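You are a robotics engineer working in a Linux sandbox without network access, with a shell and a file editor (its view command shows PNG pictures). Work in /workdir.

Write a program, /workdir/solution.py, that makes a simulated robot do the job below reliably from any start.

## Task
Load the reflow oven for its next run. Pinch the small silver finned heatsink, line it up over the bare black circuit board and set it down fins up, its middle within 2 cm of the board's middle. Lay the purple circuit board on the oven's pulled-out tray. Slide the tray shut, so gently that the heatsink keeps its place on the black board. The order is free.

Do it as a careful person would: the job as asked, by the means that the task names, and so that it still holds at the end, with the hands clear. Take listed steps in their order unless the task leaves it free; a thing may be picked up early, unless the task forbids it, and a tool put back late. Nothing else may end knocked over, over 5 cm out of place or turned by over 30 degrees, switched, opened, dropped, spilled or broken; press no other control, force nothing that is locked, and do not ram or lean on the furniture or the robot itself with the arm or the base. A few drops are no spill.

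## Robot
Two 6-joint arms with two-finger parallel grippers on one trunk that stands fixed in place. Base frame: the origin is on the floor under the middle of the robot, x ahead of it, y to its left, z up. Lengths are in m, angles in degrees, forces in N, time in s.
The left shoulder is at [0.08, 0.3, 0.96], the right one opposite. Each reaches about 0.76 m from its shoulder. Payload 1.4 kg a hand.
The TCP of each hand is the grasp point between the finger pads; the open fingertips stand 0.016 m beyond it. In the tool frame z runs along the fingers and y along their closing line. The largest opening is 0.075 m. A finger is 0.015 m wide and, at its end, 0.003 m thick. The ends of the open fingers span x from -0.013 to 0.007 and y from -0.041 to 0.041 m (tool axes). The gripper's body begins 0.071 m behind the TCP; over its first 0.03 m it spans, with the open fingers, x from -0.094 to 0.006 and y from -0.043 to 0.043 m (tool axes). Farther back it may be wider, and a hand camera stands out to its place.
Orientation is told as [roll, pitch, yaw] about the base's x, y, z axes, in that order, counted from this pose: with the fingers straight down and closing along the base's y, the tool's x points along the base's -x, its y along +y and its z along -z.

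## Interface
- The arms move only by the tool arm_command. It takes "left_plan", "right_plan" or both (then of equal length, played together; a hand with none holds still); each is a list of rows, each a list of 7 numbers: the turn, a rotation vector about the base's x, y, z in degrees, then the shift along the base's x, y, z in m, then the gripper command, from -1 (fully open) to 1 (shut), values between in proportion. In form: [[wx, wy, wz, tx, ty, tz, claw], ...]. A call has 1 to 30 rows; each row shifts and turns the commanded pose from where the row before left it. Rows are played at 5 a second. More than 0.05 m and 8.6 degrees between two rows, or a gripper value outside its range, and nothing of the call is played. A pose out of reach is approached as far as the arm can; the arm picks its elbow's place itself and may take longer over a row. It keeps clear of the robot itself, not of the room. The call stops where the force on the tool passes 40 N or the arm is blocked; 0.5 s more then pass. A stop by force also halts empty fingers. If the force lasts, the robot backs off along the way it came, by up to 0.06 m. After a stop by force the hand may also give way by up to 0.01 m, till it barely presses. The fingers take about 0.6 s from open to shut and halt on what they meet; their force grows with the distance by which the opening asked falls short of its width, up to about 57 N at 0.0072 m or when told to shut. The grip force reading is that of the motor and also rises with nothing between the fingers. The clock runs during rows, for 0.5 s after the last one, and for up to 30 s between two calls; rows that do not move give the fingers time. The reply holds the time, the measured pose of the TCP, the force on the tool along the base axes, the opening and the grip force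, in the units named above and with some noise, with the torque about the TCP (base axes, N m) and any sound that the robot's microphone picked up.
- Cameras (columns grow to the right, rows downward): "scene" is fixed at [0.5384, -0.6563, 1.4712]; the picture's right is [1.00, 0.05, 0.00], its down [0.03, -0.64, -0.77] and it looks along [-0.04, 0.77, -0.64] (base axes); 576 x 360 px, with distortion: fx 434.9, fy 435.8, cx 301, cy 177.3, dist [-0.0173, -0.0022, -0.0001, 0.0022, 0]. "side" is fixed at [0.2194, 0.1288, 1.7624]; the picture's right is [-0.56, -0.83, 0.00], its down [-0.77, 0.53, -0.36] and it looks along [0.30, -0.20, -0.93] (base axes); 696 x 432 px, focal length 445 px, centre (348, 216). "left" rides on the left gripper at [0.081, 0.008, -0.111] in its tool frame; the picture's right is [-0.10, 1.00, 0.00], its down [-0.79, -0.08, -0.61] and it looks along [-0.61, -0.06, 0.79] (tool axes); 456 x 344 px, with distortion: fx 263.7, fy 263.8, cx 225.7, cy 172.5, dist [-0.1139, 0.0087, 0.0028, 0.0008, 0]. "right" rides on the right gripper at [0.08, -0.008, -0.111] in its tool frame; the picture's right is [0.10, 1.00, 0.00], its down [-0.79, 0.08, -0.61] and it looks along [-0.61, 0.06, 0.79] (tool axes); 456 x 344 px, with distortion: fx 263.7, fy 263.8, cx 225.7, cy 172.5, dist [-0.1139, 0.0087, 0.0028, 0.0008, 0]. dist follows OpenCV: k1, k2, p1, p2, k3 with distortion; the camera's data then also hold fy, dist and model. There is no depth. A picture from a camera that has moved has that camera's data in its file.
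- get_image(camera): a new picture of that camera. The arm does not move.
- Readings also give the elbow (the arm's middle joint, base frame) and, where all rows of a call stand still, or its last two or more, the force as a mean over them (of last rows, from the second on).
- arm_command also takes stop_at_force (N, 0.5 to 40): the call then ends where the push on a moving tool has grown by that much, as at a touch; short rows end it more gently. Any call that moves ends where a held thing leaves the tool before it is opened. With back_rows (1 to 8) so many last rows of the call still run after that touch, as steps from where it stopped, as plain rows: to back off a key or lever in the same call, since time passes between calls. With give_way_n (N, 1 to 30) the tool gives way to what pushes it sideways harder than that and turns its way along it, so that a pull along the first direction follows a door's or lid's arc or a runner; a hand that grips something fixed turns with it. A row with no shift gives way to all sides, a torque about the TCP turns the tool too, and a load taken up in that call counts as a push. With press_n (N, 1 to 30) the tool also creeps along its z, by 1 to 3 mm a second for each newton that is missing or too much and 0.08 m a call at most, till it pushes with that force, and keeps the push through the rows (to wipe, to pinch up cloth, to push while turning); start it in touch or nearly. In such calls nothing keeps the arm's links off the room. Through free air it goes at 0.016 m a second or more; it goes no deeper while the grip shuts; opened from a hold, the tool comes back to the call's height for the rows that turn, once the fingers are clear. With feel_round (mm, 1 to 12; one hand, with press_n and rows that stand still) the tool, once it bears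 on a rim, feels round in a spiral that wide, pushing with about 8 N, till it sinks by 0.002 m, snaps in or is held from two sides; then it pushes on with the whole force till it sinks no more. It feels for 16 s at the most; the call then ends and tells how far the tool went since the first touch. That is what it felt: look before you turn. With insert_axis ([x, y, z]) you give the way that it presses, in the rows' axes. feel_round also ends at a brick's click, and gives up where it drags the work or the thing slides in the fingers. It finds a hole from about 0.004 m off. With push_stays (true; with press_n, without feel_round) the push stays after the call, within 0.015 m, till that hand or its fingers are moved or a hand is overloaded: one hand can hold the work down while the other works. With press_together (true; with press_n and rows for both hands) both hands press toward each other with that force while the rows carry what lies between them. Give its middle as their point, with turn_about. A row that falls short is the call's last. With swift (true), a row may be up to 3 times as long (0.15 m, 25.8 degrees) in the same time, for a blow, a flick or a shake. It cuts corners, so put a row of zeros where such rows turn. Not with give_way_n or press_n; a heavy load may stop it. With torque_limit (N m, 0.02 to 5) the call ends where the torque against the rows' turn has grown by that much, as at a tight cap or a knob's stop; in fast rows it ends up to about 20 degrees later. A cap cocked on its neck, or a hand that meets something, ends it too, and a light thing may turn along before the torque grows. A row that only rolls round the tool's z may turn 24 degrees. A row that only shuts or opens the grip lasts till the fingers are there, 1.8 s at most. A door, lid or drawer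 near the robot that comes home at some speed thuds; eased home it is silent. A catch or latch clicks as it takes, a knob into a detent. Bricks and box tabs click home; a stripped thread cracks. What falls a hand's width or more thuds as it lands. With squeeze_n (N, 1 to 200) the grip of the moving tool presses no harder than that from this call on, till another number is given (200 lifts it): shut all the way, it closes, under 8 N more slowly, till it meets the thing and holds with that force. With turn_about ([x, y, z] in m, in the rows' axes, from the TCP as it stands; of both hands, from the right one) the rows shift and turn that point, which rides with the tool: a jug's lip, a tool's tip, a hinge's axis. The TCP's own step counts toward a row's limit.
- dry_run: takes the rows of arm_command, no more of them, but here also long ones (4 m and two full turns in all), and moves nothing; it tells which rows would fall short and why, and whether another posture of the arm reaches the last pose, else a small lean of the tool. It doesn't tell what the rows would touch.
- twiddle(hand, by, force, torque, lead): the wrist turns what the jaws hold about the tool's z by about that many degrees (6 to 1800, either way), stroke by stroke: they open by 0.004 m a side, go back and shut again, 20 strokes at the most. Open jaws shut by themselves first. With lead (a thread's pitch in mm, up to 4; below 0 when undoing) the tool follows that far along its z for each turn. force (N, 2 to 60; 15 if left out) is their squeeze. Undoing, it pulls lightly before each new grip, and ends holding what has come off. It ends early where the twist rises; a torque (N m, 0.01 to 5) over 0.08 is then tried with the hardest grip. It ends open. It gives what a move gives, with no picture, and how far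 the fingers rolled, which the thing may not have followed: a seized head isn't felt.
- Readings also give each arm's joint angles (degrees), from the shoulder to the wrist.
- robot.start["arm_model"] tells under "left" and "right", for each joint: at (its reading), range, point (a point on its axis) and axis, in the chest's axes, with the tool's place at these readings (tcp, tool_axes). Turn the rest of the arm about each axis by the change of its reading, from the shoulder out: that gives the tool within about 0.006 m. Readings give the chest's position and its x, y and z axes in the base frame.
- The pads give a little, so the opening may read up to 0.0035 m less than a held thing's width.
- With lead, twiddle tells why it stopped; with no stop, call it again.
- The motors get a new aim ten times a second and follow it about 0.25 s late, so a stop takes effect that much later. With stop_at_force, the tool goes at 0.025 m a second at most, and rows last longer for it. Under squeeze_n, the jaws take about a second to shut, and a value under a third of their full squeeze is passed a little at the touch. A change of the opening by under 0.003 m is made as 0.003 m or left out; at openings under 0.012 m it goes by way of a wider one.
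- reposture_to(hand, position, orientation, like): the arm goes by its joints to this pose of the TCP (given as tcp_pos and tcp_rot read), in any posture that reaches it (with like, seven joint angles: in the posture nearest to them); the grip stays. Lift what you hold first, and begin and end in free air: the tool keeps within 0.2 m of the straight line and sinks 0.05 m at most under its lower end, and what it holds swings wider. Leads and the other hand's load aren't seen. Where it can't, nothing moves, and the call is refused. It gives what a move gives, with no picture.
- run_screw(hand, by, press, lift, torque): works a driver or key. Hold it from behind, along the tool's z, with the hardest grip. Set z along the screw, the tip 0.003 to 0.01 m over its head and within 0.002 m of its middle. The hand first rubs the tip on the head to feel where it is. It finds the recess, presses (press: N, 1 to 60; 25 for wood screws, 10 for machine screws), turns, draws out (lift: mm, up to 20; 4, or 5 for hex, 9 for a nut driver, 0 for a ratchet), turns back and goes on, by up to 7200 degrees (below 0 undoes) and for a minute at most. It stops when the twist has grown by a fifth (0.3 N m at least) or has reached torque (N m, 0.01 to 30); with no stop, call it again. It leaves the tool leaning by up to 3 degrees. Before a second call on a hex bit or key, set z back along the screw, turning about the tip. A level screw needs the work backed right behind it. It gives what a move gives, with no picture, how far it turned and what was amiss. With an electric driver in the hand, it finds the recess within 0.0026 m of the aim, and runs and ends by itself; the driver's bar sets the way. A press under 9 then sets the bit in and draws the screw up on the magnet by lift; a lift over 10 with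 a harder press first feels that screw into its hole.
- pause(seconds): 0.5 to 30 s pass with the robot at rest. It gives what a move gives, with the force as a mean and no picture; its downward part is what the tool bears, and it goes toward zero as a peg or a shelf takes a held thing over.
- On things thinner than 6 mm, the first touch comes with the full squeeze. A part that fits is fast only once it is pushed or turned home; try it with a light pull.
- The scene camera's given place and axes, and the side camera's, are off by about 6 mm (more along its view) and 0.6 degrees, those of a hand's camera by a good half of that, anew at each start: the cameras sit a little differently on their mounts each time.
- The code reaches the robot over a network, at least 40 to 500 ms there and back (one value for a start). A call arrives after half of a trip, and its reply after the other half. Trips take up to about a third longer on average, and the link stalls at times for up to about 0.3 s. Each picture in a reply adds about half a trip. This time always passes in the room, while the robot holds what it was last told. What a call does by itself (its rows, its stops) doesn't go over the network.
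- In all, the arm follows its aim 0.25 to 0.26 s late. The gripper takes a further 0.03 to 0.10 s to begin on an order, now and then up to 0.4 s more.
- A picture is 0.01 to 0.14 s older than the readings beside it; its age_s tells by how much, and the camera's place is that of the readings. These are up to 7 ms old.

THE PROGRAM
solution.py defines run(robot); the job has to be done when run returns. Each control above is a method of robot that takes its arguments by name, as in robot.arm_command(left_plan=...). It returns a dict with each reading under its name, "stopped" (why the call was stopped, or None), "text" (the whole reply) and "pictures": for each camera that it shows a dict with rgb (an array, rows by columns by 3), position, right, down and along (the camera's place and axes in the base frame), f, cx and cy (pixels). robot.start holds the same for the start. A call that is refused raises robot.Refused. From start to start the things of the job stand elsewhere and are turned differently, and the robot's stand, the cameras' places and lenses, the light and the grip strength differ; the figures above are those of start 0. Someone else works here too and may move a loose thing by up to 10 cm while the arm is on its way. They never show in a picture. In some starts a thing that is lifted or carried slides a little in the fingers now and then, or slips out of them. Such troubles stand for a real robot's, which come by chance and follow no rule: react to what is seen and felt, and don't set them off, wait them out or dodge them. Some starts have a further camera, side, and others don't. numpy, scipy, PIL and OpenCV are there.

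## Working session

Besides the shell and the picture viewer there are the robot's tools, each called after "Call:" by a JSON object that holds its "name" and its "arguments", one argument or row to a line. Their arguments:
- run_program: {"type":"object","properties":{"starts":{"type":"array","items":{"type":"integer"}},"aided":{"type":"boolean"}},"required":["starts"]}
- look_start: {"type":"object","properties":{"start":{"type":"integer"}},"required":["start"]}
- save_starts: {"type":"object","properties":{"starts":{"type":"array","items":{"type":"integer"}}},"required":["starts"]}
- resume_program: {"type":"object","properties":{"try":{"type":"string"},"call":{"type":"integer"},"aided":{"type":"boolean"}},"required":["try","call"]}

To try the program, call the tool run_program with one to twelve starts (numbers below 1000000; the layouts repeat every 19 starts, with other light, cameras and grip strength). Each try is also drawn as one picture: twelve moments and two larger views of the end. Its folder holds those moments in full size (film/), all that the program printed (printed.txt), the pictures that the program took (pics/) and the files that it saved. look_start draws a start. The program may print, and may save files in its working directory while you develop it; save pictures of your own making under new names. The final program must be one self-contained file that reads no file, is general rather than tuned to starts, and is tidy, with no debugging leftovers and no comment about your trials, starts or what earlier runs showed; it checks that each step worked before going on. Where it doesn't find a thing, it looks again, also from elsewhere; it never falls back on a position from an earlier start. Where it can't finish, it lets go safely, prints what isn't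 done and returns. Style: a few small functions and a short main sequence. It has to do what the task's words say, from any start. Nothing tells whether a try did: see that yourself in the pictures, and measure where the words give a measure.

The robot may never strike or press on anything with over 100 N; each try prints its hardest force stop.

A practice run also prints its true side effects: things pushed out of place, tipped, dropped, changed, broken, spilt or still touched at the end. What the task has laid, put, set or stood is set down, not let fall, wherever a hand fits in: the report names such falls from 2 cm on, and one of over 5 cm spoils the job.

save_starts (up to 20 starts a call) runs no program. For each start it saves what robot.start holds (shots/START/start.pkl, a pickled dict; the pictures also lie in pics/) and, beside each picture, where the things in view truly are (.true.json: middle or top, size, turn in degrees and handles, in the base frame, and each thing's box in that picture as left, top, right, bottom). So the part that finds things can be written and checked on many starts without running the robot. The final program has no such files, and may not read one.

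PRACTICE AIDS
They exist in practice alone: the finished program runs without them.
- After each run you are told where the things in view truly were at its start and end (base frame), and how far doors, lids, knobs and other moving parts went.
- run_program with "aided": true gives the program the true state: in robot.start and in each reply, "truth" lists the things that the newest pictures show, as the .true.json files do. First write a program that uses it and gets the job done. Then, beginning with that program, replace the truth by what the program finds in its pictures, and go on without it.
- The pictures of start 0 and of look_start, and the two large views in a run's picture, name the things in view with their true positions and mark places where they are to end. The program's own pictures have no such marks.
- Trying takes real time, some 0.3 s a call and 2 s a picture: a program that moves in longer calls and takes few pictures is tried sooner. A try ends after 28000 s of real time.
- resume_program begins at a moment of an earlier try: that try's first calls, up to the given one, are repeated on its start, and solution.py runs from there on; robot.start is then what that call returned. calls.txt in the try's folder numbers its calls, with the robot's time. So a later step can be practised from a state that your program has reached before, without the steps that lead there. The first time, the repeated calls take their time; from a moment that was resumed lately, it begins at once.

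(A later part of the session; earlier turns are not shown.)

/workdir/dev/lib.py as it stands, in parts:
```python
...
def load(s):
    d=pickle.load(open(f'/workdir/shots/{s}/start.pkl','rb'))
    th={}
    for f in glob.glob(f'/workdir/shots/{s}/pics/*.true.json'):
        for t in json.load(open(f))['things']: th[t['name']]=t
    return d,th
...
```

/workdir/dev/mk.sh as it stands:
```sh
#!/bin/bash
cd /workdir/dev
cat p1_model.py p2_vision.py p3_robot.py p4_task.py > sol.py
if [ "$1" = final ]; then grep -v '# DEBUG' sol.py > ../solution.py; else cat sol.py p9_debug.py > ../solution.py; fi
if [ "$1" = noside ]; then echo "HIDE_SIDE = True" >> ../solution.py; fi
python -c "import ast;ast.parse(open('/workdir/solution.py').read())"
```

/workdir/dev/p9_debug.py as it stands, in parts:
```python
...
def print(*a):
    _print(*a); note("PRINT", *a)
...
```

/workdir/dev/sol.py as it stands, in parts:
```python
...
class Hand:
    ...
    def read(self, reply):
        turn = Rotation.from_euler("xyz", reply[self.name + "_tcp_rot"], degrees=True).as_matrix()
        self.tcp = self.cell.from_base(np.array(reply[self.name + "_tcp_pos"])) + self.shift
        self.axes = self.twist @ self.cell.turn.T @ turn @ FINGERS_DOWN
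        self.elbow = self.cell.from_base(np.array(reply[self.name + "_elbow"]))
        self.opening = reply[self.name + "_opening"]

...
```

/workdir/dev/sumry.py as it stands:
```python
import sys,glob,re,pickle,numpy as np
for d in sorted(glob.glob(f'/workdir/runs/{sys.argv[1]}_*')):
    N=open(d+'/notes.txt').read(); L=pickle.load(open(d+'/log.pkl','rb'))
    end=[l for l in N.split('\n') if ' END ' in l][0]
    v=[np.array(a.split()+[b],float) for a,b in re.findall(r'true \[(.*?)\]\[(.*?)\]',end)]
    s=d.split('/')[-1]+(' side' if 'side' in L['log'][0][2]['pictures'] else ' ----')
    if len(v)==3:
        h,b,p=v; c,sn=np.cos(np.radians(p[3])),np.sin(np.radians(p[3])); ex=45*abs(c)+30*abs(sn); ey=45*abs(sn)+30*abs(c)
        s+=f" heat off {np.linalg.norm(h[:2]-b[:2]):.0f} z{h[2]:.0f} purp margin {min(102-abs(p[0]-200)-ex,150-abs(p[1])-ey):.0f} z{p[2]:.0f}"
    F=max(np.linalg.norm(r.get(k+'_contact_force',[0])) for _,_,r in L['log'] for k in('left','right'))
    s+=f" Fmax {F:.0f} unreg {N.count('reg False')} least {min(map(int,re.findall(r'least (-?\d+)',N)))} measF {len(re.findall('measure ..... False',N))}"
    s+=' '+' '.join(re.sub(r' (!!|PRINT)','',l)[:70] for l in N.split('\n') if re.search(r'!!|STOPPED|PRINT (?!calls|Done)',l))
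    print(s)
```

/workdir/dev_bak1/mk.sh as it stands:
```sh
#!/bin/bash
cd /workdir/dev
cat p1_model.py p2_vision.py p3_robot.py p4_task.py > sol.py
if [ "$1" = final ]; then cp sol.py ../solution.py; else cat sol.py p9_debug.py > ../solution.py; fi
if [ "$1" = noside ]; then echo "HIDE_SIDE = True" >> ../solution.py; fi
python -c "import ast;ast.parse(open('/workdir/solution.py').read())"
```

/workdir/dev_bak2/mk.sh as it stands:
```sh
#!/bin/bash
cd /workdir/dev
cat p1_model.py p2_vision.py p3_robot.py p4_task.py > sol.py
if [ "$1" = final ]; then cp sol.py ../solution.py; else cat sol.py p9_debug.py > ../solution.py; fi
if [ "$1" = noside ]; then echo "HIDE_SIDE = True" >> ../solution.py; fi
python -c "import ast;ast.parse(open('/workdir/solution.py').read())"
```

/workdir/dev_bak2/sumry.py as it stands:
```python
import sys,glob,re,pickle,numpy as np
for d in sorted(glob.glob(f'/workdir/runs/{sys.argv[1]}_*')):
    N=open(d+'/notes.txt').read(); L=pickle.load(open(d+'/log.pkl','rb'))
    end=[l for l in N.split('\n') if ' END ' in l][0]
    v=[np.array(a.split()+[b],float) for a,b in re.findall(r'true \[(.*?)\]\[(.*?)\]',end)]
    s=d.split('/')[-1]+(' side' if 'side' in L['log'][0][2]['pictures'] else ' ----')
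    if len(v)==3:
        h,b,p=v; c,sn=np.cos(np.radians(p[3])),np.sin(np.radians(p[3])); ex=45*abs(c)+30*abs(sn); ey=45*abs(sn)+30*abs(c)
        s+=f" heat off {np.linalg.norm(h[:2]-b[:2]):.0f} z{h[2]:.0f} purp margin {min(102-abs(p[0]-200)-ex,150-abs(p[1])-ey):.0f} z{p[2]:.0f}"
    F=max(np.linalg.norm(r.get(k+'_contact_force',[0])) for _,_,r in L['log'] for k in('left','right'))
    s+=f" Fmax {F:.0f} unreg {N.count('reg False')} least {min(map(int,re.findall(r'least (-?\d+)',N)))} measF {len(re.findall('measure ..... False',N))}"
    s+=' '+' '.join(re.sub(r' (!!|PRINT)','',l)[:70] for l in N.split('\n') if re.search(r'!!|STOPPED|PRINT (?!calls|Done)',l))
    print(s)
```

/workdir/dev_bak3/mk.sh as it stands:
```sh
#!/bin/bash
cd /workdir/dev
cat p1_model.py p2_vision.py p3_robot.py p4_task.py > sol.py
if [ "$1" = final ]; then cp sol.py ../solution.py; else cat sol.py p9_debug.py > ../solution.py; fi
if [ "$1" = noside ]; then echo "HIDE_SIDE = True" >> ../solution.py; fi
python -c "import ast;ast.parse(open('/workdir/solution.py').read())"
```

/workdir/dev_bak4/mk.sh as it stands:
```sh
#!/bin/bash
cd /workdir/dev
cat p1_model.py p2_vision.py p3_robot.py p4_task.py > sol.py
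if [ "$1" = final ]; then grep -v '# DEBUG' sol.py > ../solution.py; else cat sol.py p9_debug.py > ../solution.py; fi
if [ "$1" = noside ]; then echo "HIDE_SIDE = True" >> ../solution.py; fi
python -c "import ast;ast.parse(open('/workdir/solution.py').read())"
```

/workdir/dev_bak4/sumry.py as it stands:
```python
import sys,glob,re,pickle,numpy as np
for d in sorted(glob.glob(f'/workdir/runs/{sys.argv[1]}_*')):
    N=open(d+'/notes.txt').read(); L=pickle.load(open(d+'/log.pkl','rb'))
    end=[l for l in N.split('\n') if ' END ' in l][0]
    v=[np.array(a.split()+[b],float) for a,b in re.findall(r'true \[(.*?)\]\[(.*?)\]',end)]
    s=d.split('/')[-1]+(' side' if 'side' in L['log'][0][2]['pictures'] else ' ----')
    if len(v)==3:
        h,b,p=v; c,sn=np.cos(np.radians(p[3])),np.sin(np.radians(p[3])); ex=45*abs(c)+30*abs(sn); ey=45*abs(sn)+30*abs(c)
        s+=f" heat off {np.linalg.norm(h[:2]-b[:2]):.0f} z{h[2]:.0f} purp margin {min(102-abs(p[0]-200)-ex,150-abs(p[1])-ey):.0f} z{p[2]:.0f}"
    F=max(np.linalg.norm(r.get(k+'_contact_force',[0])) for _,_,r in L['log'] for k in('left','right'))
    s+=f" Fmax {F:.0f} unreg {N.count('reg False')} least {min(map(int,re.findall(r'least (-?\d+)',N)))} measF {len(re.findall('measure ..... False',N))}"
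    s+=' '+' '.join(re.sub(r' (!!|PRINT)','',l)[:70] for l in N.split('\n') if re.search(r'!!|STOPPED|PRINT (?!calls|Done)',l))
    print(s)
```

```bash
cd /workdir/dev && python sumry.py 031; grep -n "heats\|PRINT\|STOPPED\|!!" ../runs/031_start322/notes.txt | cut -c1-220 | tail -40
```

```text
031_start303 side heat off 6 z899 purp margin 19 z893 Fmax 23 unreg 0 least 5 measF 1 
031_start312 side heat off 3 z899 purp margin 21 z893 Fmax 18 unreg 0 least 17 measF 1 [181] heard thud
031_start313 side heat off 2 z899 purp margin 31 z893 Fmax 24 unreg 0 least 18 measF 4 [89] Looking again: the heatsink is not where it seemed to be. [199] heard thud
031_start314 side heat off 4 z899 purp margin 28 z893 Fmax 25 unreg 0 least 9 measF 3 [28] Looking again: the purple board is not where it seemed to be.
031_start315 side heat off 0 z899 purp margin 26 z893 Fmax 27 unreg 0 least 18 measF 4 [27] Looking again: the purple board is not where it seemed to be.
031_start316 side heat off 2 z899 purp margin 36 z893 Fmax 23 unreg 0 least 12 measF 1 
031_start317 side heat off 6 z899 purp margin 28 z893 Fmax 26 unreg 0 least 9 measF 7 [18] Looking again: the purple board is not where it seemed to be.
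031_start318 side heat off 8 z899 purp margin 22 z893 Fmax 25 unreg 0 least 10 measF 2 
031_start319 side heat off 4 z899 purp margin 24 z893 Fmax 25 unreg 0 least 12 measF 4 [28] Looking again: the purple board is not where it seemed to be. [237] heard thud
031_start320 side heat off 12 z899 purp margin 24 z893 Fmax 25 unreg 0 least 11 measF 2 
031_start321 side heat off 3 z899 purp margin 34 z893 Fmax 25 unreg 0 least 10 measF 4 [94] Looking again: the heatsink is not where it seemed to be. [221] heard thud
031_start322 side heat off 6 z899 purp margin 20 z893 Fmax 22 unreg 0 least 8 measF 3 [114] STOPPED stopped in row 3 (right hand): the held thing left the t [114] Looking again: the right arm was stopped: stopped in row 3 (righ [114] While putting it back: the heatsink slipped out of the fingers. [141] Looking again: the heatsink is not where it seemed to be. [201] STOPPED stopped in row 4 (right hand): the held thing left the t [201] Looking again: the right arm was stopped: stopped in row 4 (righ [201] While putting it back: the heatsink slipped out of the fingers.
10:[13]   search heats 4 views [-17 -14 888][112] q0.48 next0.32 true [ -32 -192  861][97]
11:[13]   search heats 4 views [ -32 -192  850][98] q0.94 next0.45 true [ -32 -192  861][97]
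42:[92]   search heats 4 views [-17 -14 888][110] q0.49 next0.32 true [ -32 -192  861][97]
43:[92]   search heats 4 views [ -32 -192  850][98] q0.94 next0.45 true [ -32 -192  861][97]
45:[92] plan right heatsink base head 0 [-15.      0.009  41.935   0.094  -0.      0.      6.456  -4.314   1.009   0.33 ] cost 3.07 gaps 7 13
48:[96]   measure heats True q0.97 dep34 d22 moved [ 0  1 -3] [-0.2 -0.9] [ -32 -192  850][97] true [ -32 -192  861][97]
52:[102]   measure heats True q0.84 dep25 d17 moved [ 0  0 -2] [-0.1 -0. ] [ -32 -191  850][97] true [ -32 -192  861][97]
58:[114] STOPPED stopped in row 3 (right hand): the held thing left the tool; the commanded pose is now the measured one
59:[114] PRINT Looking again: the right arm was stopped: stopped in row 3 (right hand): the held thing left the tool; the commanded pose is now the measured one.
60:[114] PRINT While putting it back: the heatsink slipped out of the fingers.
69:[127]   search heats 4 views [-17 -14 888][113] q0.48 next0.35 true [ -34 -219  861][86]
70:[127]   search heats 4 views [ -35 -220  850][86] q0.80 next0.45 true [ -34 -219  861][86]
72:[127] plan right heatsink base head 0 [-8.937  0.002 46.738  0.139  0.002 -0.    69.095  2.921 -1.414  0.078] cost 2.44 gaps 15 13
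75:[131]   measure heats True q0.97 dep35 d22 moved [ 0  1 -3] [-0.2 -0.7] [ -35 -219  850][86] true [ -34 -219  861][86]
79:[136]   measure heats False q0.22 [ -35 -219  850][86] true [-113 -211  861][83]
81:[137] plan right heatsink base head 0 [-10.345   0.008  38.578   0.609  -0.      0.001   6.183  -1.636   0.592   0.327] cost 2.45 gaps 15 13
84:[141]   measure heats False q0.18 [ -35 -219  850][86] true [-113 -211  861][83]
85:[141] PRINT Looking again: the heatsink is not where it seemed to be.
91:[148]   search heats 4 views [-17 -14 888][112] q0.48 next0.35 true [-113 -211  861][83]
92:[148]   search heats 4 views [-114 -212  850][84] q0.84 next0.45 true [-113 -211  861][83]
94:[148] plan right heatsink base head 0 [-4.252  0.01  38.626  0.265 -0.     0.     8.044 -1.545  1.178  0.247] cost 2.26 gaps 17 13
97:[152]   measure heats True q0.97 dep37 d22 moved [-1 -2 -1] [-0.8  0.1] [-113 -210  850][82] true [-113 -211  861][83]
101:[157]   measure heats True q0.78 dep25 d18 moved [ 0  0 -2] [-0.2 -0.6] [-113 -210  850][82] true [-113 -211  861][83]
111:[201] STOPPED stopped in row 4 (right hand): the held thing left the tool; the commanded pose is now the measured one
112:[201] PRINT Looking again: the right arm was stopped: stopped in row 4 (right hand): the held thing left the tool; the commanded pose is now the measured one.
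113:[201] PRINT While putting it back: the heatsink slipped out of the fingers.
122:[214]   search heats 4 views [-13 -29 888][7] q0.67 next0.34 true [-14 -28 899][8]
123:[214]   search heats 4 views [-56 318 850][-180] q0.45 next0.45 true [-14 -28 899][8]
126:[218]   search heats 1 views [-13 -32 888][6] q0.82 next0.52 true [-14 -28 899][8]
127:[218]   search heats 1 views [ -89 -512  850][5] q0.37 next0.31 true [-14 -28 899][8]
128:[218]   measure heats True q1.00 dep31 d24 moved [ 0  0 -1] [-0.4  0.1] [-13 -30 888][7] true [-14 -28 899][8]
140:[268] PRINT Done: the tray is loaded and shut.
141:[268] END heats true [186 -28 899][8] black true [192 -26 887][-154] purpl true [215  78 893][108]
142:[268] PRINT calls 268 cpu 51
```

```bash
cd /workdir/dev && grep -v "  reg\|travel" ../runs/031_start317/notes.txt | cut -c1-200 | head -60
```

```text
[1]   search cell 2 views [652  61   0][0] q0.75 next0.43 
[14]   search ? 4 views [0 5 0][0] q0.77 next0.31 
[14]   search purpl 4 views [-36 192 850][-60] q0.67 next0.30 true [-36 192 857][-59]
[14]   search heats 4 views [ 31 -20 888][139] q0.51 next0.31 true [-127 -374  861][-30]
[14]   search heats 4 views [-126 -374  850][147] q0.74 next0.45 true [-127 -374  861][-30]
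[14]   search black 4 views [ 37 -26 886][-117] q0.80 next0.24 true [ 37 -26 887][-117]
[14] plan left purple board free head 0 [14.832  0.001 33.237  0.265 -0.02   0.087 -5.631 -1.571 -2.725  0.228] cost 2.17 gaps 15 14
[18]   measure purpl False q0.33 [-36 192 850][-60] true [ -4 129 857][-62]
[18] PRINT Looking again: the purple board is not where it seemed to be.
[25]   search ? 4 views [3 6 0][0] q0.83 next0.31 
[29]   search purpl 1 views [ -5 128 850][-63] q0.53 next0.24 true [ -4 129 857][-62]
[29]   measure purpl False q0.31 [-36 192 850][-60] true [ -4 129 857][-62]
[29]   measure purpl True q0.88 dep32 d28 moved [ 2  0 -3] [-0.5  2.4] [ -7 129 850][-64] true [ -4 129 857][-62]
[29]   search heats 4 views [ 31 -20 888][139] q0.51 next0.37 true [-127 -374  861][-30]
[29]   search heats 4 views [-126 -373  850][148] q0.73 next0.47 true [-127 -374  861][-30]
[29]   search black 4 views [ 37 -27 886][-117] q0.80 next0.24 true [ 37 -26 887][-117]
[29] plan left purple board TUG head 0 [ -0.033   0.007  10.206  14.471 -42.991] cost 0.94 gaps 3 [ 0 45]
[33]   measure purpl True q0.66 dep24 d22 moved [ 2  0 -3] [-2.3  0. ] [ -8 129 850][-63] true [ -4 129 857][-62]
[34] opening left 75 -> 75
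[43]   measure purpl False q0.00 [ -8 129 850][-63] true [ -4 129 857][-62]
[44] opening left 75 -> 75
[44] plan left purple board TUG head 0 [ -0.034   0.006   7.159  17.282 -44.04 ] cost 0.95 gaps 3 [ 0 45]
[59]   measure purpl True q0.69 dep25 d23 moved [ 1  0 -3] [-1.9 -1. ] [ -8 128 850][-61] true [ -4 129 857][-62]
[60] opening left 75 -> 75
[71]   measure purpl False q0.00 [ -8 128 850][-61] true [ -4 129 857][-62]
[84] creep left [ 0.377 -0.622 -0.686] off [0 1 0][0 0 0] wound 0
[88] creep left (0, 0, -1) off [ 3 -2  4][-1  1 -1] wound 7
[100] creep left [0. 1. 0.] off [ 1 -1  2][-1  1  0] wound 0
[101] opening left 75 -> 75
[105] opening left 75 -> 75
[105] drawn [ -8 173 850][-61] true [-17 181 857][-69]
[116]   search ? 4 views [2 6 0][1] q0.81 next0.32 
[116]   search purpl 4 views [-17 181 850][-69] q0.64 next0.24 true [-17 181 857][-69]
[116]   search heats 4 views [ 31 -20 888][139] q0.51 next0.32 true [-127 -374  861][-30]
[116]   search heats 4 views [-126 -373  850][148] q0.72 next0.47 true [-127 -374  861][-30]
[116]   search black 4 views [ 37 -27 886][-117] q0.80 next0.25 true [ 37 -26 887][-117]
[116] plan left purple board free head 90 [-4.998  0.002 27.725  0.194 -0.026  0.075 -6.501  3.77  -3.153  0.126] cost 2.25 gaps 15 13
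[120]   measure purpl True q0.88 dep39 d26 moved [ 1  0 -3] [-0.8 -0.4] [-17 181 850][-70] true [-17 181 857][-69]
[121] opening left 32 -> 32
[125]   measure purpl True q0.90 dep38 d19 moved [ 1  0 -3] [-0.1  0.2] [-17 181 850][-69] true [-17 181 857][-69]
[128] creep left (0, 0, -1) off [-1 -2  0][ 0 -1  1] wound 0
[130] creep left (0, 0, -1) off [ 1 -1 -1][0 0 0] wound 0
[130] lower left [-41 213 870][16 28  0] off [ 1 -1 -2][0 0 0]
[131] opening left 0 -> 7
[133] creep left (0, 0, 1) off [-1  0  1][0 0 0] wound 0
[138] lift [-46 248 913][16 28  0] [-22 216 850][-69] true [-24 209 902][-74]
[152]   measure black False q0.00 [ 37 -27 886][-117] true [ 37 -26 887][-117]
[154]   search black 2 views [ 37 -27 886][-117] q0.79 next0.24 true [ 37 -26 887][-117]
[161] creep left (0, 0, -1) off [-1 -1  0][0 0 0] wound 0
[164] creep left (0, 0, -1) off [ 1  0 15][0 0 0] wound 7
[165] lower left [-30 120 906][-3 32 -1] off [1 0 0][0 0 0]
[166] opening left 28 -> 28
[167] creep left (0, 0, 1) off [ 0 -1 -1][0 0 0] wound 0
[170] opening left 75 -> 75
[177]   search ? 4 views [3 5 0][0] q0.83 next0.33 
[177]   search purpl 4 views [-20  75 886][-93] q0.65 next0.22 true [-20  75 893][-93]
[177]   search heats 4 views [ 31 -19 888][139] q0.51 next0.36 true [-127 -374  861][-30]
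[177]   search heats 4 views [-126 -373  850][148] q0.73 next0.46 true [-127 -374  861][-30]
[177]   search black 4 views [ 37 -26 886][-117] q0.80 next0.52 true [ 37 -26 887][-117]
[177] plan right heatsink base head 180 [-2.123  0.015 57.847  0.147 -0.003 -0.004 56.631  3.948 -3.505  0.616] cost 3.09 gaps 14 11
```

```bash
cd /workdir/dev && sed -n '52,64p;101,116p' ../runs/031_start322/notes.txt | cut -c1-200; python - <<'E'
import pickle,numpy as np
L=pickle.load(open('../runs/031_start322/log.pkl','rb'))['log']
for i in list(range(106,116))+list(range(163,203)):
    n,kw,r=L[i]
    if n=='arm_command': print(i+1,round(r['t'],1),np.round(np.array(r['right_tcp_pos'])*1000),r['right_tcp_rot'],r['right_opening'],r['right_grasp_force'],[ (np.round(np.array(t['centre'])*1000),t.get('size')) for t in r.get('truth',[]) or [] if t['name']=='heatsink'])
    else: print(i+1,n,[ (np.round(np.array(t['centre'])*1000),t.get('size')) for t in r.get('truth',[]) or [] if t['name']=='heatsink'])
E
```

```text
[102]   measure heats True q0.84 dep25 d17 moved [ 0  0 -2] [-0.1 -0. ] [ -32 -191  850][97] true [ -32 -192  861][97]
[105] creep right (0, 0, -1) off [-1  0 -2][0 0 1] wound 0
[107] creep right (0, 0, -1) off [-1  0 -2][0 0 1] wound 0
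[107] lower right [ -32 -207  874][82 42  0] off [-1  0 -3][0 0 1]
[108] opening right 0 -> 40
[110] creep right (0, 0, 1) off [-1  0  1][0 0 0] wound 0
[114] STOPPED stopped in row 3 (right hand): the held thing left the tool; the commanded pose is now the measured one
[114] PRINT Looking again: the right arm was stopped: stopped in row 3 (right hand): the held thing left the tool; the commanded pose is now the measured one.
[114] PRINT While putting it back: the heatsink slipped out of the fingers.
[115] opening right 40 -> 40
[119] creep right (0, 0, 1) off [-1  0  0][0 0 0] wound 0
[120] opening right 75 -> 75
[123] travel right [-309 -323 1050][ 0 20  0] off [-2  2 -3][ 1 -1  0] least 57
[157]   measure heats True q0.78 dep25 d18 moved [ 0  0 -2] [-0.2 -0.6] [-113 -210  850][82] true [-113 -211  861][83]
[164] creep right (0, 0, -1) off [ 0  0 -1][0 0 0] wound 0
[165] creep right (0, 0, -1) off [-1 -1 -1][0 0 0] wound 0
[165] lower right [-116 -227  874][78 39  0] off [-1 -1 -2][0 0 0]
[166] opening right 0 -> 39
[169] creep right (0, 0, 1) off [-2  0  0][0 0 1] wound 0
[172] lift [-119 -232  916][78 38  2] [-113 -215  850][82] true [-110 -215  904][77]
[190] travel right [-18 -95 971][43 40  0] off [0 0 0][0 0 0] least 12
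[191]   reg True 181 / 327 chi0 [ 1 -1  1] [ 0.1 -0.4  0.5] sd [0.4 0.4 0.9]
[191]   measure black True q0.99 dep30 d23 moved [ 0  0 -4] [ 0.1 -0.3] [ -8 -26 886][-154] true [ -8 -26 887][-154]
[201] STOPPED stopped in row 4 (right hand): the held thing left the tool; the commanded pose is now the measured one
[201] PRINT Looking again: the right arm was stopped: stopped in row 4 (right hand): the held thing left the tool; the commanded pose is now the measured one.
[201] PRINT While putting it back: the heatsink slipped out of the fingers.
[202] opening right 26 -> 26
[206] creep right (0, 0, 1) off [0 0 0][0 0 0] wound 0
[207] opening right 75 -> 75
107 168.0 [ 563. -204.  866.] [-2.2, -40.1, 86.1] 0.064 0.1 [(array([ 558., -192.,  861.]), [0.05, 0.04, 0.022])]
108 170.4 [ 563. -203.  866.] [-2.6, -40.6, 86.4] 0.0395 25.5 [(array([ 564., -189.,  861.]), [0.05, 0.04, 0.022])]
109 171.8 [ 561. -203.  868.] [-2.0, -40.5, 86.0] 0.0395 25.8 [(array([ 562., -189.,  862.]), [0.05, 0.04, 0.022])]
110 173.2 [ 562. -203.  875.] [-2.1, -40.5, 86.1] 0.0395 25.1 [(array([ 563., -189.,  870.]), [0.05, 0.04, 0.022])]
111 174.6 [ 558. -209.  874.] [-1.8, -40.4, 86.0] 0.0395 25.5 [(array([ 558., -192.,  868.]), [0.05, 0.04, 0.022])]
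112 175.8 [ 556. -215.  876.] [-2.2, -40.4, 86.1] 0.0395 25.7 [(array([ 557., -198.,  870.]), [0.05, 0.04, 0.022])]
113 177.3 [ 555. -214.  896.] [-1.8, -40.3, 85.9] 0.0395 25.8 [(array([ 556., -198.,  891.]), [0.05, 0.04, 0.022])]
114 179.2 [ 559. -213.  917.] [-3.2, -40.7, 86.9] 0.0202 0.0 [(array([ 556., -219.,  861.]), [0.05, 0.04, 0.022])]
115 180.8 [ 559. -212.  918.] [-3.2, -40.7, 87.0] 0.0402 0.0 [(array([ 556., -219.,  861.]), [0.05, 0.04, 0.022])]
116 182.3 [ 559. -212.  926.] [-3.3, -40.7, 87.1] 0.0402 0.0 [(array([ 556., -219.,  861.]), [0.05, 0.04, 0.022])]
164 272.4 [ 481. -226.  872.] [-2.9, -36.9, 81.2] 0.0653 0.1 [(array([ 477., -211.,  861.]), [0.05, 0.04, 0.022])]
165 273.8 [ 480. -227.  867.] [-2.7, -36.9, 81.3] 0.0653 0.0 [(array([ 477., -211.,  861.]), [0.05, 0.04, 0.022])]
166 276.2 [ 480. -227.  867.] [-2.6, -36.9, 81.2] 0.0394 26.3 [(array([ 482., -212.,  861.]), [0.05, 0.04, 0.022])]
167 277.7 [ 476. -227.  867.] [-1.4, -36.7, 80.4] 0.0394 27.6 [(array([ 478., -212.,  862.]), [0.05, 0.04, 0.022])]
168 279.1 [ 476. -227.  870.] [-1.2, -36.6, 80.3] 0.0394 26.9 [(array([ 478., -212.,  864.]), [0.05, 0.04, 0.022])]
169 280.4 [ 478. -227.  875.] [-1.1, -36.6, 80.3] 0.0394 26.8 [(array([ 479., -212.,  868.]), [0.05, 0.04, 0.022])]
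170 281.6 [ 477. -229.  875.] [-1.0, -36.5, 80.2] 0.0394 26.8 [(array([ 478., -212.,  869.]), [0.05, 0.04, 0.022])]
171 283.1 [ 478. -233.  896.] [-0.9, -36.5, 80.1] 0.0394 27.3 [(array([ 479., -215.,  889.]), [0.05, 0.04, 0.022])]
172 284.5 [ 478. -232.  911.] [-0.9, -36.5, 80.1] 0.0394 26.7 [(array([ 480., -215.,  904.]), [0.05, 0.04, 0.022])]
173 286.6 [ 489. -235.  916.] [-2.9, -37.3, 79.6] 0.0394 26.7 [(array([ 491., -218.,  911.]), [0.05, 0.04, 0.022])]
174 287.8 [ 490. -234.  910.] [-1.3, -37.4, 77.8] 0.0394 26.7 [(array([ 492., -218.,  905.]), [0.05, 0.04, 0.022])]
175 289.3 [ 501. -235.  907.] [-0.8, -38.5, 75.4] 0.0394 26.9 [(array([ 503., -218.,  901.]), [0.05, 0.04, 0.022])]
176 290.7 [ 513. -235.  907.] [-2.2, -39.6, 73.7] 0.0394 27.8 [(array([ 516., -218.,  902.]), [0.05, 0.04, 0.022])]
177 292.1 [ 521. -238.  899.] [-1.0, -40.4, 70.6] 0.0394 27.6 [(array([ 525., -222.,  894.]), [0.05, 0.04, 0.022])]
178 293.8 [ 545. -242.  898.] [-1.9, -42.5, 66.4] 0.0394 27.1 [(array([ 551., -226.,  893.]), [0.05, 0.04, 0.022])]
179 295.4 [ 567. -243.  893.] [-2.0, -44.8, 61.7] 0.0394 26.8 [(array([ 574., -228.,  890.]), [0.05, 0.04, 0.022])]
180 296.9 [ 579. -236.  890.] [-2.2, -47.4, 57.7] 0.0394 27.1 [(array([ 588., -223.,  886.]), [0.05, 0.04, 0.022])]
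181 298.5 [ 585. -221.  894.] [-3.0, -49.4, 54.5] 0.0394 27.4 [(array([ 594., -210.,  890.]), [0.05, 0.04, 0.022])]
182 299.9 [ 582. -205.  901.] [-2.6, -48.4, 53.3] 0.0394 27.2 [(array([ 591., -193.,  897.]), [0.05, 0.04, 0.022])]
183 301.2 [ 585. -204.  907.] [-3.4, -48.5, 53.8] 0.0394 26.6 [(array([ 595., -193.,  903.]), [0.05, 0.04, 0.022])]
184 302.6 [ 584. -191.  913.] [-4.0, -47.1, 53.4] 0.0394 26.8 [(array([ 594., -180.,  908.]), [0.05, 0.04, 0.022])]
185 304.0 [ 583. -174.  925.] [-3.6, -46.2, 52.4] 0.0394 26.6 [(array([ 593., -163.,  920.]), [0.05, 0.04, 0.022])]
186 305.5 [ 582. -158.  934.] [-4.2, -44.9, 51.9] 0.0394 26.7 [(array([ 592., -147.,  928.]), [0.05, 0.04, 0.022])]
187 306.9 [ 581. -141.  947.] [-3.9, -44.3, 50.3] 0.0394 26.6 [(array([ 592., -131.,  941.]), [0.05, 0.04, 0.022])]
188 308.1 [ 581. -141.  944.] [-3.5, -43.8, 50.0] 0.0394 27.6 [(array([ 592., -131.,  938.]), [0.05, 0.04, 0.022])]
189 309.6 [ 580. -127.  947.] [-4.1, -42.0, 49.5] 0.0394 27.2 [(array([ 591., -117.,  940.]), [0.05, 0.04, 0.022])]
190 311.4 [578. -94. 966.] [-3.4, -39.8, 47.3] 0.0394 27.0 [(array([590., -85., 958.]), [0.05, 0.04, 0.022])]
191 get_image [(array([590., -85., 958.]), [0.05, 0.04, 0.022])]
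192 315.1 [571. -89. 945.] [-2.0, -38.1, 41.3] 0.0394 27.5 [(array([583., -81., 935.]), [0.05, 0.04, 0.022])]
193 316.6 [570. -87. 956.] [-3.5, -39.6, 41.6] 0.0394 27.5 [(array([583., -80., 948.]), [0.05, 0.04, 0.022])]
194 318.2 [563. -83. 947.] [-3.2, -39.5, 36.7] 0.0394 27.3 [(array([577., -76., 938.]), [0.05, 0.04, 0.022])]
195 319.6 [562. -76. 949.] [-2.8, -39.6, 32.5] 0.0394 27.2 [(array([576., -70., 940.]), [0.05, 0.04, 0.022])]
196 321.1 [566. -67. 952.] [-2.2, -40.3, 28.7] 0.0394 27.1 [(array([582., -62., 944.]), [0.05, 0.04, 0.022])]
197 322.3 [567. -68. 948.] [-2.8, -39.9, 28.8] 0.0394 27.2 [(array([582., -63., 939.]), [0.05, 0.04, 0.022])]
198 323.7 [565. -62. 938.] [-1.9, -38.5, 25.0] 0.0394 27.0 [(array([581., -58., 928.]), [0.05, 0.04, 0.022])]
199 325.1 [569. -54. 943.] [-2.4, -39.1, 21.7] 0.0394 27.1 [(array([586., -52., 933.]), [0.05, 0.04, 0.022])]
200 326.8 [564. -42. 946.] [-1.5, -38.5, 16.4] 0.0394 27.4 [(array([581., -40., 936.]), [0.05, 0.04, 0.022])]
201 329.2 [561. -28. 952.] [-1.1, -38.9, 11.0] 0.0062 0.0 [(array([576., -28., 899.]), [0.05, 0.04, 0.022])]
202 330.9 [561. -28. 952.] [-1.1, -38.9, 11.0] 0.0259 0.1 [(array([576., -28., 899.]), [0.05, 0.04, 0.022])]
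203 332.3 [561. -28. 960.] [-1.0, -39.1, 10.9] 0.0259 0.0 [(array([576., -28., 899.]), [0.05, 0.04, 0.022])]
```

```bash
cd /workdir/dev && python - <<'E'
import pickle,numpy as np
for run,k in (('312',181),('313',199),('319',237),('321',221),('316',None),('318',None)):
    L=pickle.load(open(f'../runs/031_start{run}/log.pkl','rb'))['log']
    def dr(r):
        for t in r.get('truth',[]) or []:
            if t['name']=='reflow oven drawer': return t
    out=[]
    for i,(n,kw,r) in enumerate(L):
        t=dr(r)
        if n!='arm_command' or t is None: continue
        if not out and i==len(L)-1: pass
        h='left' if 'left_plan' in kw else 'right'
        x=t['centre'][0]-dr(L[0][2])['centre'][0]
        if x>0.17 and len(out)<16: out.append(f"{x*1000:.0f}/{(r[h+'_tcp_pos'][0]-dr(L[0][2])['centre'][0])*1000:.1f}/{r[h+'_contact_force'][0]:.0f}"+('!' if 'thud' in r['text'] else ''))
    print(run,' '.join(out))
print(dr(L[0][2]))
E
```

```text
312 170/91.1/-10 178/99.8/-12 182/103.3/-10 185/105.6/-8 187/108.4/-12 190/111.6/-10 194/115.4/-9 196/117.9/-9 200/121.0/-9! 200/121.6/-14 200/121.8/-17 200/118.6/3 200/106.4/4 200/91.4/3 200/82.7/4 200/61.6/1
313 174/82.2/-15 179/87.6/-14 182/90.5/-14 186/94.3/-19 188/96.4/-15 191/99.2/-15 194/102.4/-15 197/105.5/-14 200/108.4/-17! 200/108.7/-20 200/108.9/-22 200/107.7/2 200/95.0/4 200/81.6/5 200/68.5/6 200/52.9/1
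319 177/96.7/-14 183/102.5/-14 186/106.1/-14 189/108.7/-15 192/111.9/-15 194/114.4/-14 198/117.6/-16 200/120.0/-17! 200/120.2/-21 200/120.3/-24 200/119.5/-1 200/107.8/5 200/94.3/4 200/80.0/5 200/-23.2/3 200/-188.2/2
321 176/83.3/-14 178/85.8/-14 182/89.9/-15 184/92.1/-15 187/94.3/-15 190/97.9/-15 193/101.0/-14 196/103.9/-14 198/105.9/-15 200/108.1/-17! 200/108.4/-18 200/108.6/-23 200/107.4/-4 200/101.9/6 200/89.8/8 200/75.2/4
316 172/75.9/-12 178/81.4/-12 182/84.6/-12 183/86.8/-12 187/90.1/-11 189/92.8/-12 193/96.5/-12 196/99.4/-11 198/101.7/-12 200/103.7/-14 200/104.1/-18 200/104.3/-21 200/102.9/3 200/89.9/1 200/76.7/6 200/64.1/4
318 176/98.1/-17 181/103.1/-16 185/106.4/-16 187/109.4/-16 190/112.1/-15 194/115.9/-16 196/118.1/-17 200/121.6/-18 200/121.7/-22 200/121.8/-24 200/120.5/6 200/106.5/6 200/93.4/6 200/82.0/6 200/-62.1/3 200/-262.3/2
{'name': 'reflow oven drawer', 'centre': [0.595, 0.0, 0.899], 'handles': [[0.488, 0.0, 0.9]], 'moves': 'slides', 'axis': [-1.0, 0.0, 0.0], 'now': 0.2, 'shut_open': [0.0, 0.2]}
```

```bash
cd /workdir/dev && cat pre_resume.py pre_shut.py; for s in 312 313 319 321; do tail -16 ../runs/031_start$s/notes.txt | cut -c1-120 | grep -v "  reg" | head -9; done
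```

```text
class Resumed:
    def __init__(s, robot):
        s.robot, s.Refused = robot, robot.Refused
        st = dict(robot.arm_command(left_plan=[[0, 0, 0, -0.012, 0.006, 0.02, -1]] * 6, right_plan=[[0, 0, 0, 0, 0, 0, -1]] * 6))
        st["pictures"], truth = {}, []
        for n in FIXED_CAMERAS:
            try: r = robot.get_image(camera=n)
            except robot.Refused: continue
            st["pictures"][n] = r["pictures"][n]; truth += r.get("truth") or []
        st["truth"] = truth; s.start = st
    def __getattr__(s, n): return getattr(s.robot, n)
_run2 = run
def run(robot): _run2(Resumed(robot))

def load_tray(cell):
    survey(cell); print(tru("purple board"))
    f = Hand.move
    def move(h, *a):
        f(h, *a)
        if h.claw > 0 and len(LOG) % 3 == 0:
            F = LOG[-1][2]["left_contact_force"]; cell.snap("scene"); print(mm(h.tcp[0]), F, tru("purple board"), T["reflow oven drawer"]["now"])
    Hand.move = move
    try: push_tray(cell)
    except Setback as e: print(e)
    Hand.move = f
    survey(cell); print(tru("purple board")); return [cell.purple]
[146]   measure heats True q1.00 dep32 d23 moved [ 0 -1 -3] [-0.6 -0.2] [-37 -17 888][8] true [-38 -20 899][-172]
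[146]   search black 4 views [-38 -23 886][100] q0.56 next0.50 true [-37 -23 887][100]
[149] travel left [-175   98  951][-3 78  0] off [ 0 -1  4][ 0  0 -1] least 40
[151] opening left 0 -> 0
[174] creep left (1, 0, 0) off [0 1 0][ 0 -1  1] wound 0
[181] !! heard thud
[183] creep left (1, 0, 0) off [-55   1   0][ 1 -1  1] wound 5
[187] creep left (-1, 0, 0) off [ 1 -1  0][0 0 0] wound 0
[192] travel left [-266  373 1050][ 0 20  0] off [-4  1 -3][ 0 -1  0] least 54
[160]   search black 4 views [ 18  66 886][116] q0.57 next0.56 true [ -27 -113  887][-145]
[163] travel right [-309 -275 1050][ 0 20  0] off [-2  1 -4][0 0 0] least 37
[166] travel left [-175  101  951][-4 78  0] off [ 4 -3  7][ 0  1 -1] least 35
[168] opening left 0 -> 1
[192] creep left (1, 0, 0) off [2 1 3][ 2 -1  1] wound 0
[199] !! heard thud
[201] creep left (1, 0, 0) off [-54   2   2][ 2 -2  2] wound 6
[205] creep left (-1, 0, 0) off [ 0 -1 -4][-1  0  0] wound 0
[211] travel left [-310  385 1050][ 0 20  0] off [-2  1 -4][ 0 -1  0] least 46
[199]   search black 4 views [ 33  -6 886][-78] q0.44 next0.34 true [ 32  -6 887][-78]
[202] travel left [-314  276 1050][ 0 20  0] off [-2  1 -1][0 0 0] least 57
[205] travel right [-175 -100  951][ 4 78  0] off [5 4 8][0 1 1] least 35
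[207] opening right 0 -> 0
[231] creep right (1, 0, 0) off [1 3 2][-1 -1 -1] wound 0
[237] !! heard thud
[239] creep right (1, 0, 0) off [-58   3   2][-1 -3 -2] wound 6
[243] creep right (-1, 0, 0) off [0 1 0][1 1 0] wound 0
[246] travel right [-314 -384 1050][ 0 20  0] off [-4  0 -4][ 0 -1  0] least 57
[181]   search black 4 views [ 16 -52 886][11] q0.60 next0.57 true [ 16 -52 887][11]
[184] travel left [-271  177 1050][ 0 20  0] off [-2 -2 -2][ 0 -1  0] least 47
[187] travel right [-175 -104  951][ 8 78  0] off [ 1 -2  3][0 0 0] least 36
[189] opening right 0 -> 0
[212] creep right (1, 0, 0) off [-1  7 -2][ 0 -1 -2] wound 0
[221] !! heard thud
[223] creep right (1, 0, 0) off [-53   9  -4][ 0 -3 -3] wound 6
[228] creep right (-1, 0, 0) off [-1  0  0][0 1 1] wound 0
[233] travel right [-270 -483 1050][ 0 20  0] off [-4 -2 -6][ 0 -1  0] least 48
```

```bash
cd /workdir/dev && sed -n '172,176p' ../runs/031_start312/calls.txt | cut -c1-200; cat > ../solution.py <<'E'
import numpy as np
def run(robot):
    r=robot.start
    h='left' if r['left_opening']<0.01 else 'right'
    x0=r[h+'_tcp_pos'][0]; out=[]
    for i in range(17):
        r=robot.arm_command(**{h+'_plan':[[0,0,0,0.0015/8,0,0,1]]*8+[[0]*6+[1]]})
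        out.append(f"{(r[h+'_tcp_pos'][0]-x0)*1000:.1f}"+('!' if 'thud' in r['text'] else ''))
    print(' '.join(out))
E
```

```text
172 276.7 s arm_command
173 278.1 s arm_command
174 280.3 s arm_command
175 282.4 s arm_command
176 284.6 s arm_command
```

Call:
{"name": "resume_program", "arguments": {
  "try": "031_start312",
  "call": 173
}}

```text
start 312: the program ran to its end; ended at 322 s after 17 calls; force stops 0; side effects: reflow drawer is still touched; picture: runs/032_start312/film.png
truly, at the start (base frame, m): heatsink middle [0.506, -0.25, 0.861], turned -113.0 degrees; bare bus board middle [0.503, -0.073, 0.887], turned 100.0 degrees; lighting board middle [0.501, 0.2, 0.857], turned 84.0 degrees; reflow oven tray top [0.54, -0.05, 0.886], turned -90.0 degrees; reflow oven drawer middle [0.495, -0.05, 0.899], slid to 0.2 (shut 0.0, open 0.2); stencil printer lid middle [0.553, 0.37, 0.884], turned to -0.0 degrees (shut 0.0, open 100.0); stencil squeegee middle [0.569, 0.44, 0.913], slid to 0.0 (shut 0.0, open 0.14); inspection microscope  switch middle [0.615, -0.362, 0.885], turned to -7.0 degrees (shut -7.0, open 7.0); inspection microscope save button middle [0.605, -0.49, 0.883], slid to -0.0 (shut 0.0, open 0.003); reflow oven power switch middle [0.634, -0.17, 1.022], turned to -7.0 degrees (shut -7.0, open 7.0); reflow oven start button middle [0.636, -0.1, 1.022], slid to -0.0 (shut 0.0, open 0.003); inspection microscope middle [0.7, -0.43, 1.015], turned -90.0 degrees; microscope head middle [0.712, -0.43, 1.072], slid to 0.0 (shut 0.0, open 0.03); encoder board middle [0.48, 0.71, 0.857], turned -90.0 degrees
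truly, at the end (base frame, m): heatsink middle [0.702, -0.07, 0.899], turned -172.0 degrees; bare bus board middle [0.703, -0.073, 0.887], turned 100.0 degrees; lighting board middle [0.756, 0.025, 0.893], turned 118.0 degrees; reflow oven tray top [0.74, -0.05, 0.886], turned -90.0 degrees; reflow oven drawer middle [0.695, -0.05, 0.899], slid to -0.0 (shut 0.0, open 0.2); reflow oven start button middle [0.636, -0.1, 1.022], slid to -0.0 (shut 0.0, open 0.003); reflow oven middle [0.79, -0.05, 0.955], turned -90.0 degrees; reflow oven power switch middle [0.634, -0.17, 1.022], turned to -7.0 degrees (shut -7.0, open 7.0); stencil printer lid middle [0.553, 0.37, 0.884], turned to -0.0 degrees (shut 0.0, open 100.0); inspection microscope  switch middle [0.615, -0.362, 0.885], turned to -7.0 degrees (shut -7.0, open 7.0); stencil squeegee middle [0.569, 0.44, 0.913], slid to 0.0 (shut 0.0, open 0.14); inspection microscope save button middle [0.605, -0.49, 0.883], slid to -0.0 (shut 0.0, open 0.003); reflow oven plug middle [1.028, -0.05, 1.005], turned -90.0 degrees; crimper lever middle [0.503, -0.7, 1.033], turned to -38.0 degrees (shut -38.0, open 2.0); microscope head middle [0.712, -0.43, 1.072], slid to 0.0 (shut 0.0, open 0.03)
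truly, parts that move: reflow oven drawer slides from 0 (shut) to 200 (open) mm: 200 at the start, -0 to 200 on the way, -0 at the end; stencil printer lid turns from 0 (shut) to 100 (open) degrees: -0 at the start, -0 to -0 on the way, -0 at the end; stencil squeegee slides from 0 (shut) to 140 (open) mm: 0 at the start, 0 to 0 on the way, 0 at the end; inspection microscope  switch turns from -7 (shut) to 7 (open) degrees: -7 at the start, -7 to -7 on the way, -7 at the end; inspection microscope save button slides from 0 (shut) to 3 (open) mm: -0 at the start, -0 to -0 on the way, -0 at the end; reflow oven power switch turns from -7 (shut) to 7 (open) degrees: -7 at the start, -7 to -7 on the way, -7 at the end; reflow oven start button slides from 0 (shut) to 3 (open) mm: -0 at the start, -0 to -0 on the way, -0 at the end; microscope head slides from 0 (shut) to 30 (open) mm: 0 at the start, 0 to 0 on the way, 0 at the end
2.2 3.3 5.1 6.4 8.6 9.4 11.7 13.9 14.3 15.6 17.2 18.9 20.9! 21.7 21.9 22.0 22.1
```

Call:
{"name": "resume_program", "arguments": {
  "try": "031_start321",
  "call": 212
}}

```text
start 321: the program ran to its end; ended at 408 s after 17 calls; force stops 0; side effects: reflow drawer is still touched; picture: runs/033_start321/film.png
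truly, at the start (base frame, m): heatsink middle [0.37, -0.155, 0.861], turned -123.0 degrees; bare bus board middle [0.556, 0.098, 0.887], turned 11.0 degrees; lighting board middle [0.448, 0.368, 0.857], turned -113.0 degrees; reflow oven tray top [0.54, 0.15, 0.886], turned -90.0 degrees; reflow oven drawer middle [0.495, 0.15, 0.899], slid to 0.2 (shut 0.0, open 0.2); inspection microscope  switch middle [0.615, -0.162, 0.885], turned to -7.0 degrees (shut -7.0, open 7.0); crimper lever middle [0.503, -0.5, 1.033], turned to -38.0 degrees (shut -38.0, open 2.0); inspection microscope middle [0.7, -0.23, 1.015], turned -90.0 degrees; stencil printer lid middle [0.553, 0.57, 0.884], turned to -0.0 degrees (shut 0.0, open 100.0); microscope head middle [0.712, -0.23, 1.072], slid to 0.0 (shut 0.0, open 0.03); reflow oven start button middle [0.636, 0.1, 1.022], slid to -0.0 (shut 0.0, open 0.003); microscope focus dial middle [0.8, -0.258, 0.99], turned to 0.1 degrees (shut 0.0, open 180.0); reflow oven power switch middle [0.634, 0.03, 1.022], turned to -7.0 degrees (shut -7.0, open 7.0); stencil squeegee middle [0.569, 0.64, 0.913], slid to 0.0 (shut 0.0, open 0.14)
truly, at the end (base frame, m): heatsink middle [0.758, 0.101, 0.899], turned -123.0 degrees; bare bus board middle [0.757, 0.098, 0.887], turned 11.0 degrees; lighting board middle [0.717, 0.217, 0.893], turned -98.0 degrees; reflow oven drawer middle [0.695, 0.15, 0.899], slid to -0.0 (shut 0.0, open 0.2); reflow oven power switch middle [0.634, 0.03, 1.022], turned to -7.0 degrees (shut -7.0, open 7.0); reflow oven start button middle [0.636, 0.1, 1.022], slid to -0.0 (shut 0.0, open 0.003); reflow oven middle [0.79, 0.15, 0.955], turned -90.0 degrees; inspection microscope  switch middle [0.615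, -0.162, 0.885], turned to -7.0 degrees (shut -7.0, open 7.0); inspection microscope middle [0.7, -0.23, 1.015], turned -90.0 degrees; microscope head middle [0.712, -0.23, 1.072], slid to 0.0 (shut 0.0, open 0.03); microscope focus dial middle [0.8, -0.258, 0.99], turned to 0.1 degrees (shut 0.0, open 180.0); stencil printer lid middle [0.553, 0.57, 0.884], turned to -0.0 degrees (shut 0.0, open 100.0)
truly, parts that move: reflow oven drawer slides from 0 (shut) to 200 (open) mm: 200 at the start, -0 to 200 on the way, -0 at the end; inspection microscope  switch turns from -7 (shut) to 7 (open) degrees: -7 at the start, -7 to -7 on the way, -7 at the end; crimper lever turns from -38 (shut) to 2 (open) degrees: -38 at the start, -38 to -38 on the way, -38 at the end; stencil printer lid turns from 0 (shut) to 100 (open) degrees: -0 at the start, -0 to -0 on the way, -0 at the end; microscope head slides from 0 (shut) to 30 (open) mm: 0 at the start, 0 to 0 on the way, 0 at the end; reflow oven start button slides from 0 (shut) to 3 (open) mm: -0 at the start, -0 to -0 on the way, -0 at the end; microscope focus dial turns from 0 (shut) to 180 (open) degrees: 0.1 at the start, 0.1 to 0.1 on the way, 0.1 at the end; reflow oven power switch turns from -7 (shut) to 7 (open) degrees: -7 at the start, -7 to -7 on the way, -7 at the end
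1.9 3.3 5.5 6.3 7.2 9.0 10.4 11.8 14.0 15.0 16.5 18.5 19.4 21.7! 21.9 22.0 22.1
```

Call:
{"name": "resume_program", "arguments": {
  "try": "031_start319",
  "call": 230
}}

```text
start 319: the program ran to its end; ended at 391 s after 17 calls; force stops 0; side effects: reflow drawer is still touched; picture: runs/034_start319/film.png
truly, at the start (base frame, m): heatsink middle [0.486, -0.289, 0.861], turned 70.0 degrees; bare bus board middle [0.622, 0.044, 0.887], turned -78.0 degrees; lighting board middle [0.424, 0.201, 0.857], turned 62.0 degrees; reflow oven tray top [0.59, 0.05, 0.886], turned -90.0 degrees; reflow oven drawer middle [0.545, 0.05, 0.899], slid to 0.2 (shut 0.0, open 0.2); stencil printer lid middle [0.603, 0.47, 0.884], turned to -0.0 degrees (shut 0.0, open 100.0); stencil squeegee middle [0.619, 0.54, 0.913], slid to 0.0 (shut 0.0, open 0.14); crimper lever middle [0.553, -0.6, 1.033], turned to -38.0 degrees (shut -38.0, open 2.0); inspection microscope save button middle [0.655, -0.39, 0.883], slid to -0.0 (shut 0.0, open 0.003); reflow oven start button middle [0.686, 0.0, 1.022], slid to -0.0 (shut 0.0, open 0.003); inspection microscope  switch middle [0.665, -0.262, 0.885], turned to -7.0 degrees (shut -7.0, open 7.0)
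truly, at the end (base frame, m): heatsink middle [0.818, 0.043, 0.899], turned 60.0 degrees; bare bus board middle [0.822, 0.044, 0.887], turned -78.0 degrees; lighting board middle [0.781, 0.144, 0.893], turned 2.0 degrees; reflow oven drawer middle [0.745, 0.05, 0.899], slid to -0.0 (shut 0.0, open 0.2); reflow oven power switch middle [0.684, -0.07, 1.022], turned to -7.0 degrees (shut -7.0, open 7.0); reflow oven start button middle [0.686, 0.0, 1.022], slid to -0.0 (shut 0.0, open 0.003); reflow oven middle [0.84, 0.05, 0.955], turned -90.0 degrees; inspection microscope  switch middle [0.665, -0.262, 0.885], turned to -7.0 degrees (shut -7.0, open 7.0); inspection microscope middle [0.75, -0.33, 1.015], turned -90.0 degrees; microscope head middle [0.762, -0.33, 1.072], slid to 0.0 (shut 0.0, open 0.03); inspection microscope save button middle [0.655, -0.39, 0.883], slid to -0.0 (shut 0.0, open 0.003); microscope focus dial middle [0.85, -0.358, 0.99], turned to 0.1 degrees (shut 0.0, open 180.0); stencil printer lid middle [0.603, 0.47, 0.884], turned to -0.0 degrees (shut 0.0, open 100.0); stencil squeegee middle [0.619, 0.54, 0.913], slid to 0.0 (shut 0.0, open 0.14); reflow oven plug middle [1.078, 0.05, 1.005], turned -90.0 degrees
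truly, parts that move: reflow oven drawer slides from 0 (shut) to 200 (open) mm: 200 at the start, -0 to 200 on the way, -0 at the end; stencil printer lid turns from 0 (shut) to 100 (open) degrees: -0 at the start, -0 to -0 on the way, -0 at the end; stencil squeegee slides from 0 (shut) to 140 (open) mm: 0 at the start, 0 to 0 on the way, 0 at the end; crimper lever turns from -38 (shut) to 2 (open) degrees: -38 at the start, -38 to -38 on the way, -38 at the end; inspection microscope save button slides from 0 (shut) to 3 (open) mm: -0 at the start, -0 to -0 on the way, -0 at the end; reflow oven start button slides from 0 (shut) to 3 (open) mm: -0 at the start, -0 to -0 on the way, -0 at the end; inspection microscope  switch turns from -7 (shut) to 7 (open) degrees: -7 at the start, -7 to -7 on the way, -7 at the end; reflow oven power switch turns from -7 (shut) to 7 (open) degrees: -7 at the start, -7 to -7 on the way, -7 at the end
2.7 3.4 5.2 6.4 8.5 10.4 11.2 14.0 15.3 16.2 17.5 17.7 17.8 17.9 17.9 17.9 18.0
```

```bash
cd /workdir/dev && ./mk.sh && python - <<'E'
import pickle,glob,numpy as np
for d in sorted(glob.glob('../runs/*/notes.txt')):
    N=open(d).read()
    if 'held thing left' not in N: continue
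    P=pickle.load(open(d.replace('notes.txt','log.pkl'),'rb')); L=P['log']
    T0={t['name']:t for t in L[0][2].get('truth') or []}
    if 'reflow oven tray' not in T0: print(d,'no truth'); continue
    o=np.array(T0['reflow oven tray']['top'])*[1,1,0]
    for i,(n,kw,r) in enumerate(L):
        if 'held thing left' in (r.get('stopped') or ''):
            h='left' if 'left_plan' in kw else 'right'; name='heatsink' if L[i-1][2].get(h+'_opening',0.04)>0.03 else 'lighting board'
            def at(j):
                for t in L[j][2].get('truth') or []:
                    if t['name']==name: return np.round((np.array(t['centre'])-o)*1000).astype(int), t.get('yaw')
            print(d.split('/')[2],i,name,at(i-1),at(i),at(i+2))
E
ls ../runs | wc -l
```

```text
118Traceback (most recent call last):
  File "<stdin>", line 5, in <module>
FileNotFoundError: [Errno 2] No such file or directory: '../runs/007_start13/log.pkl'
```

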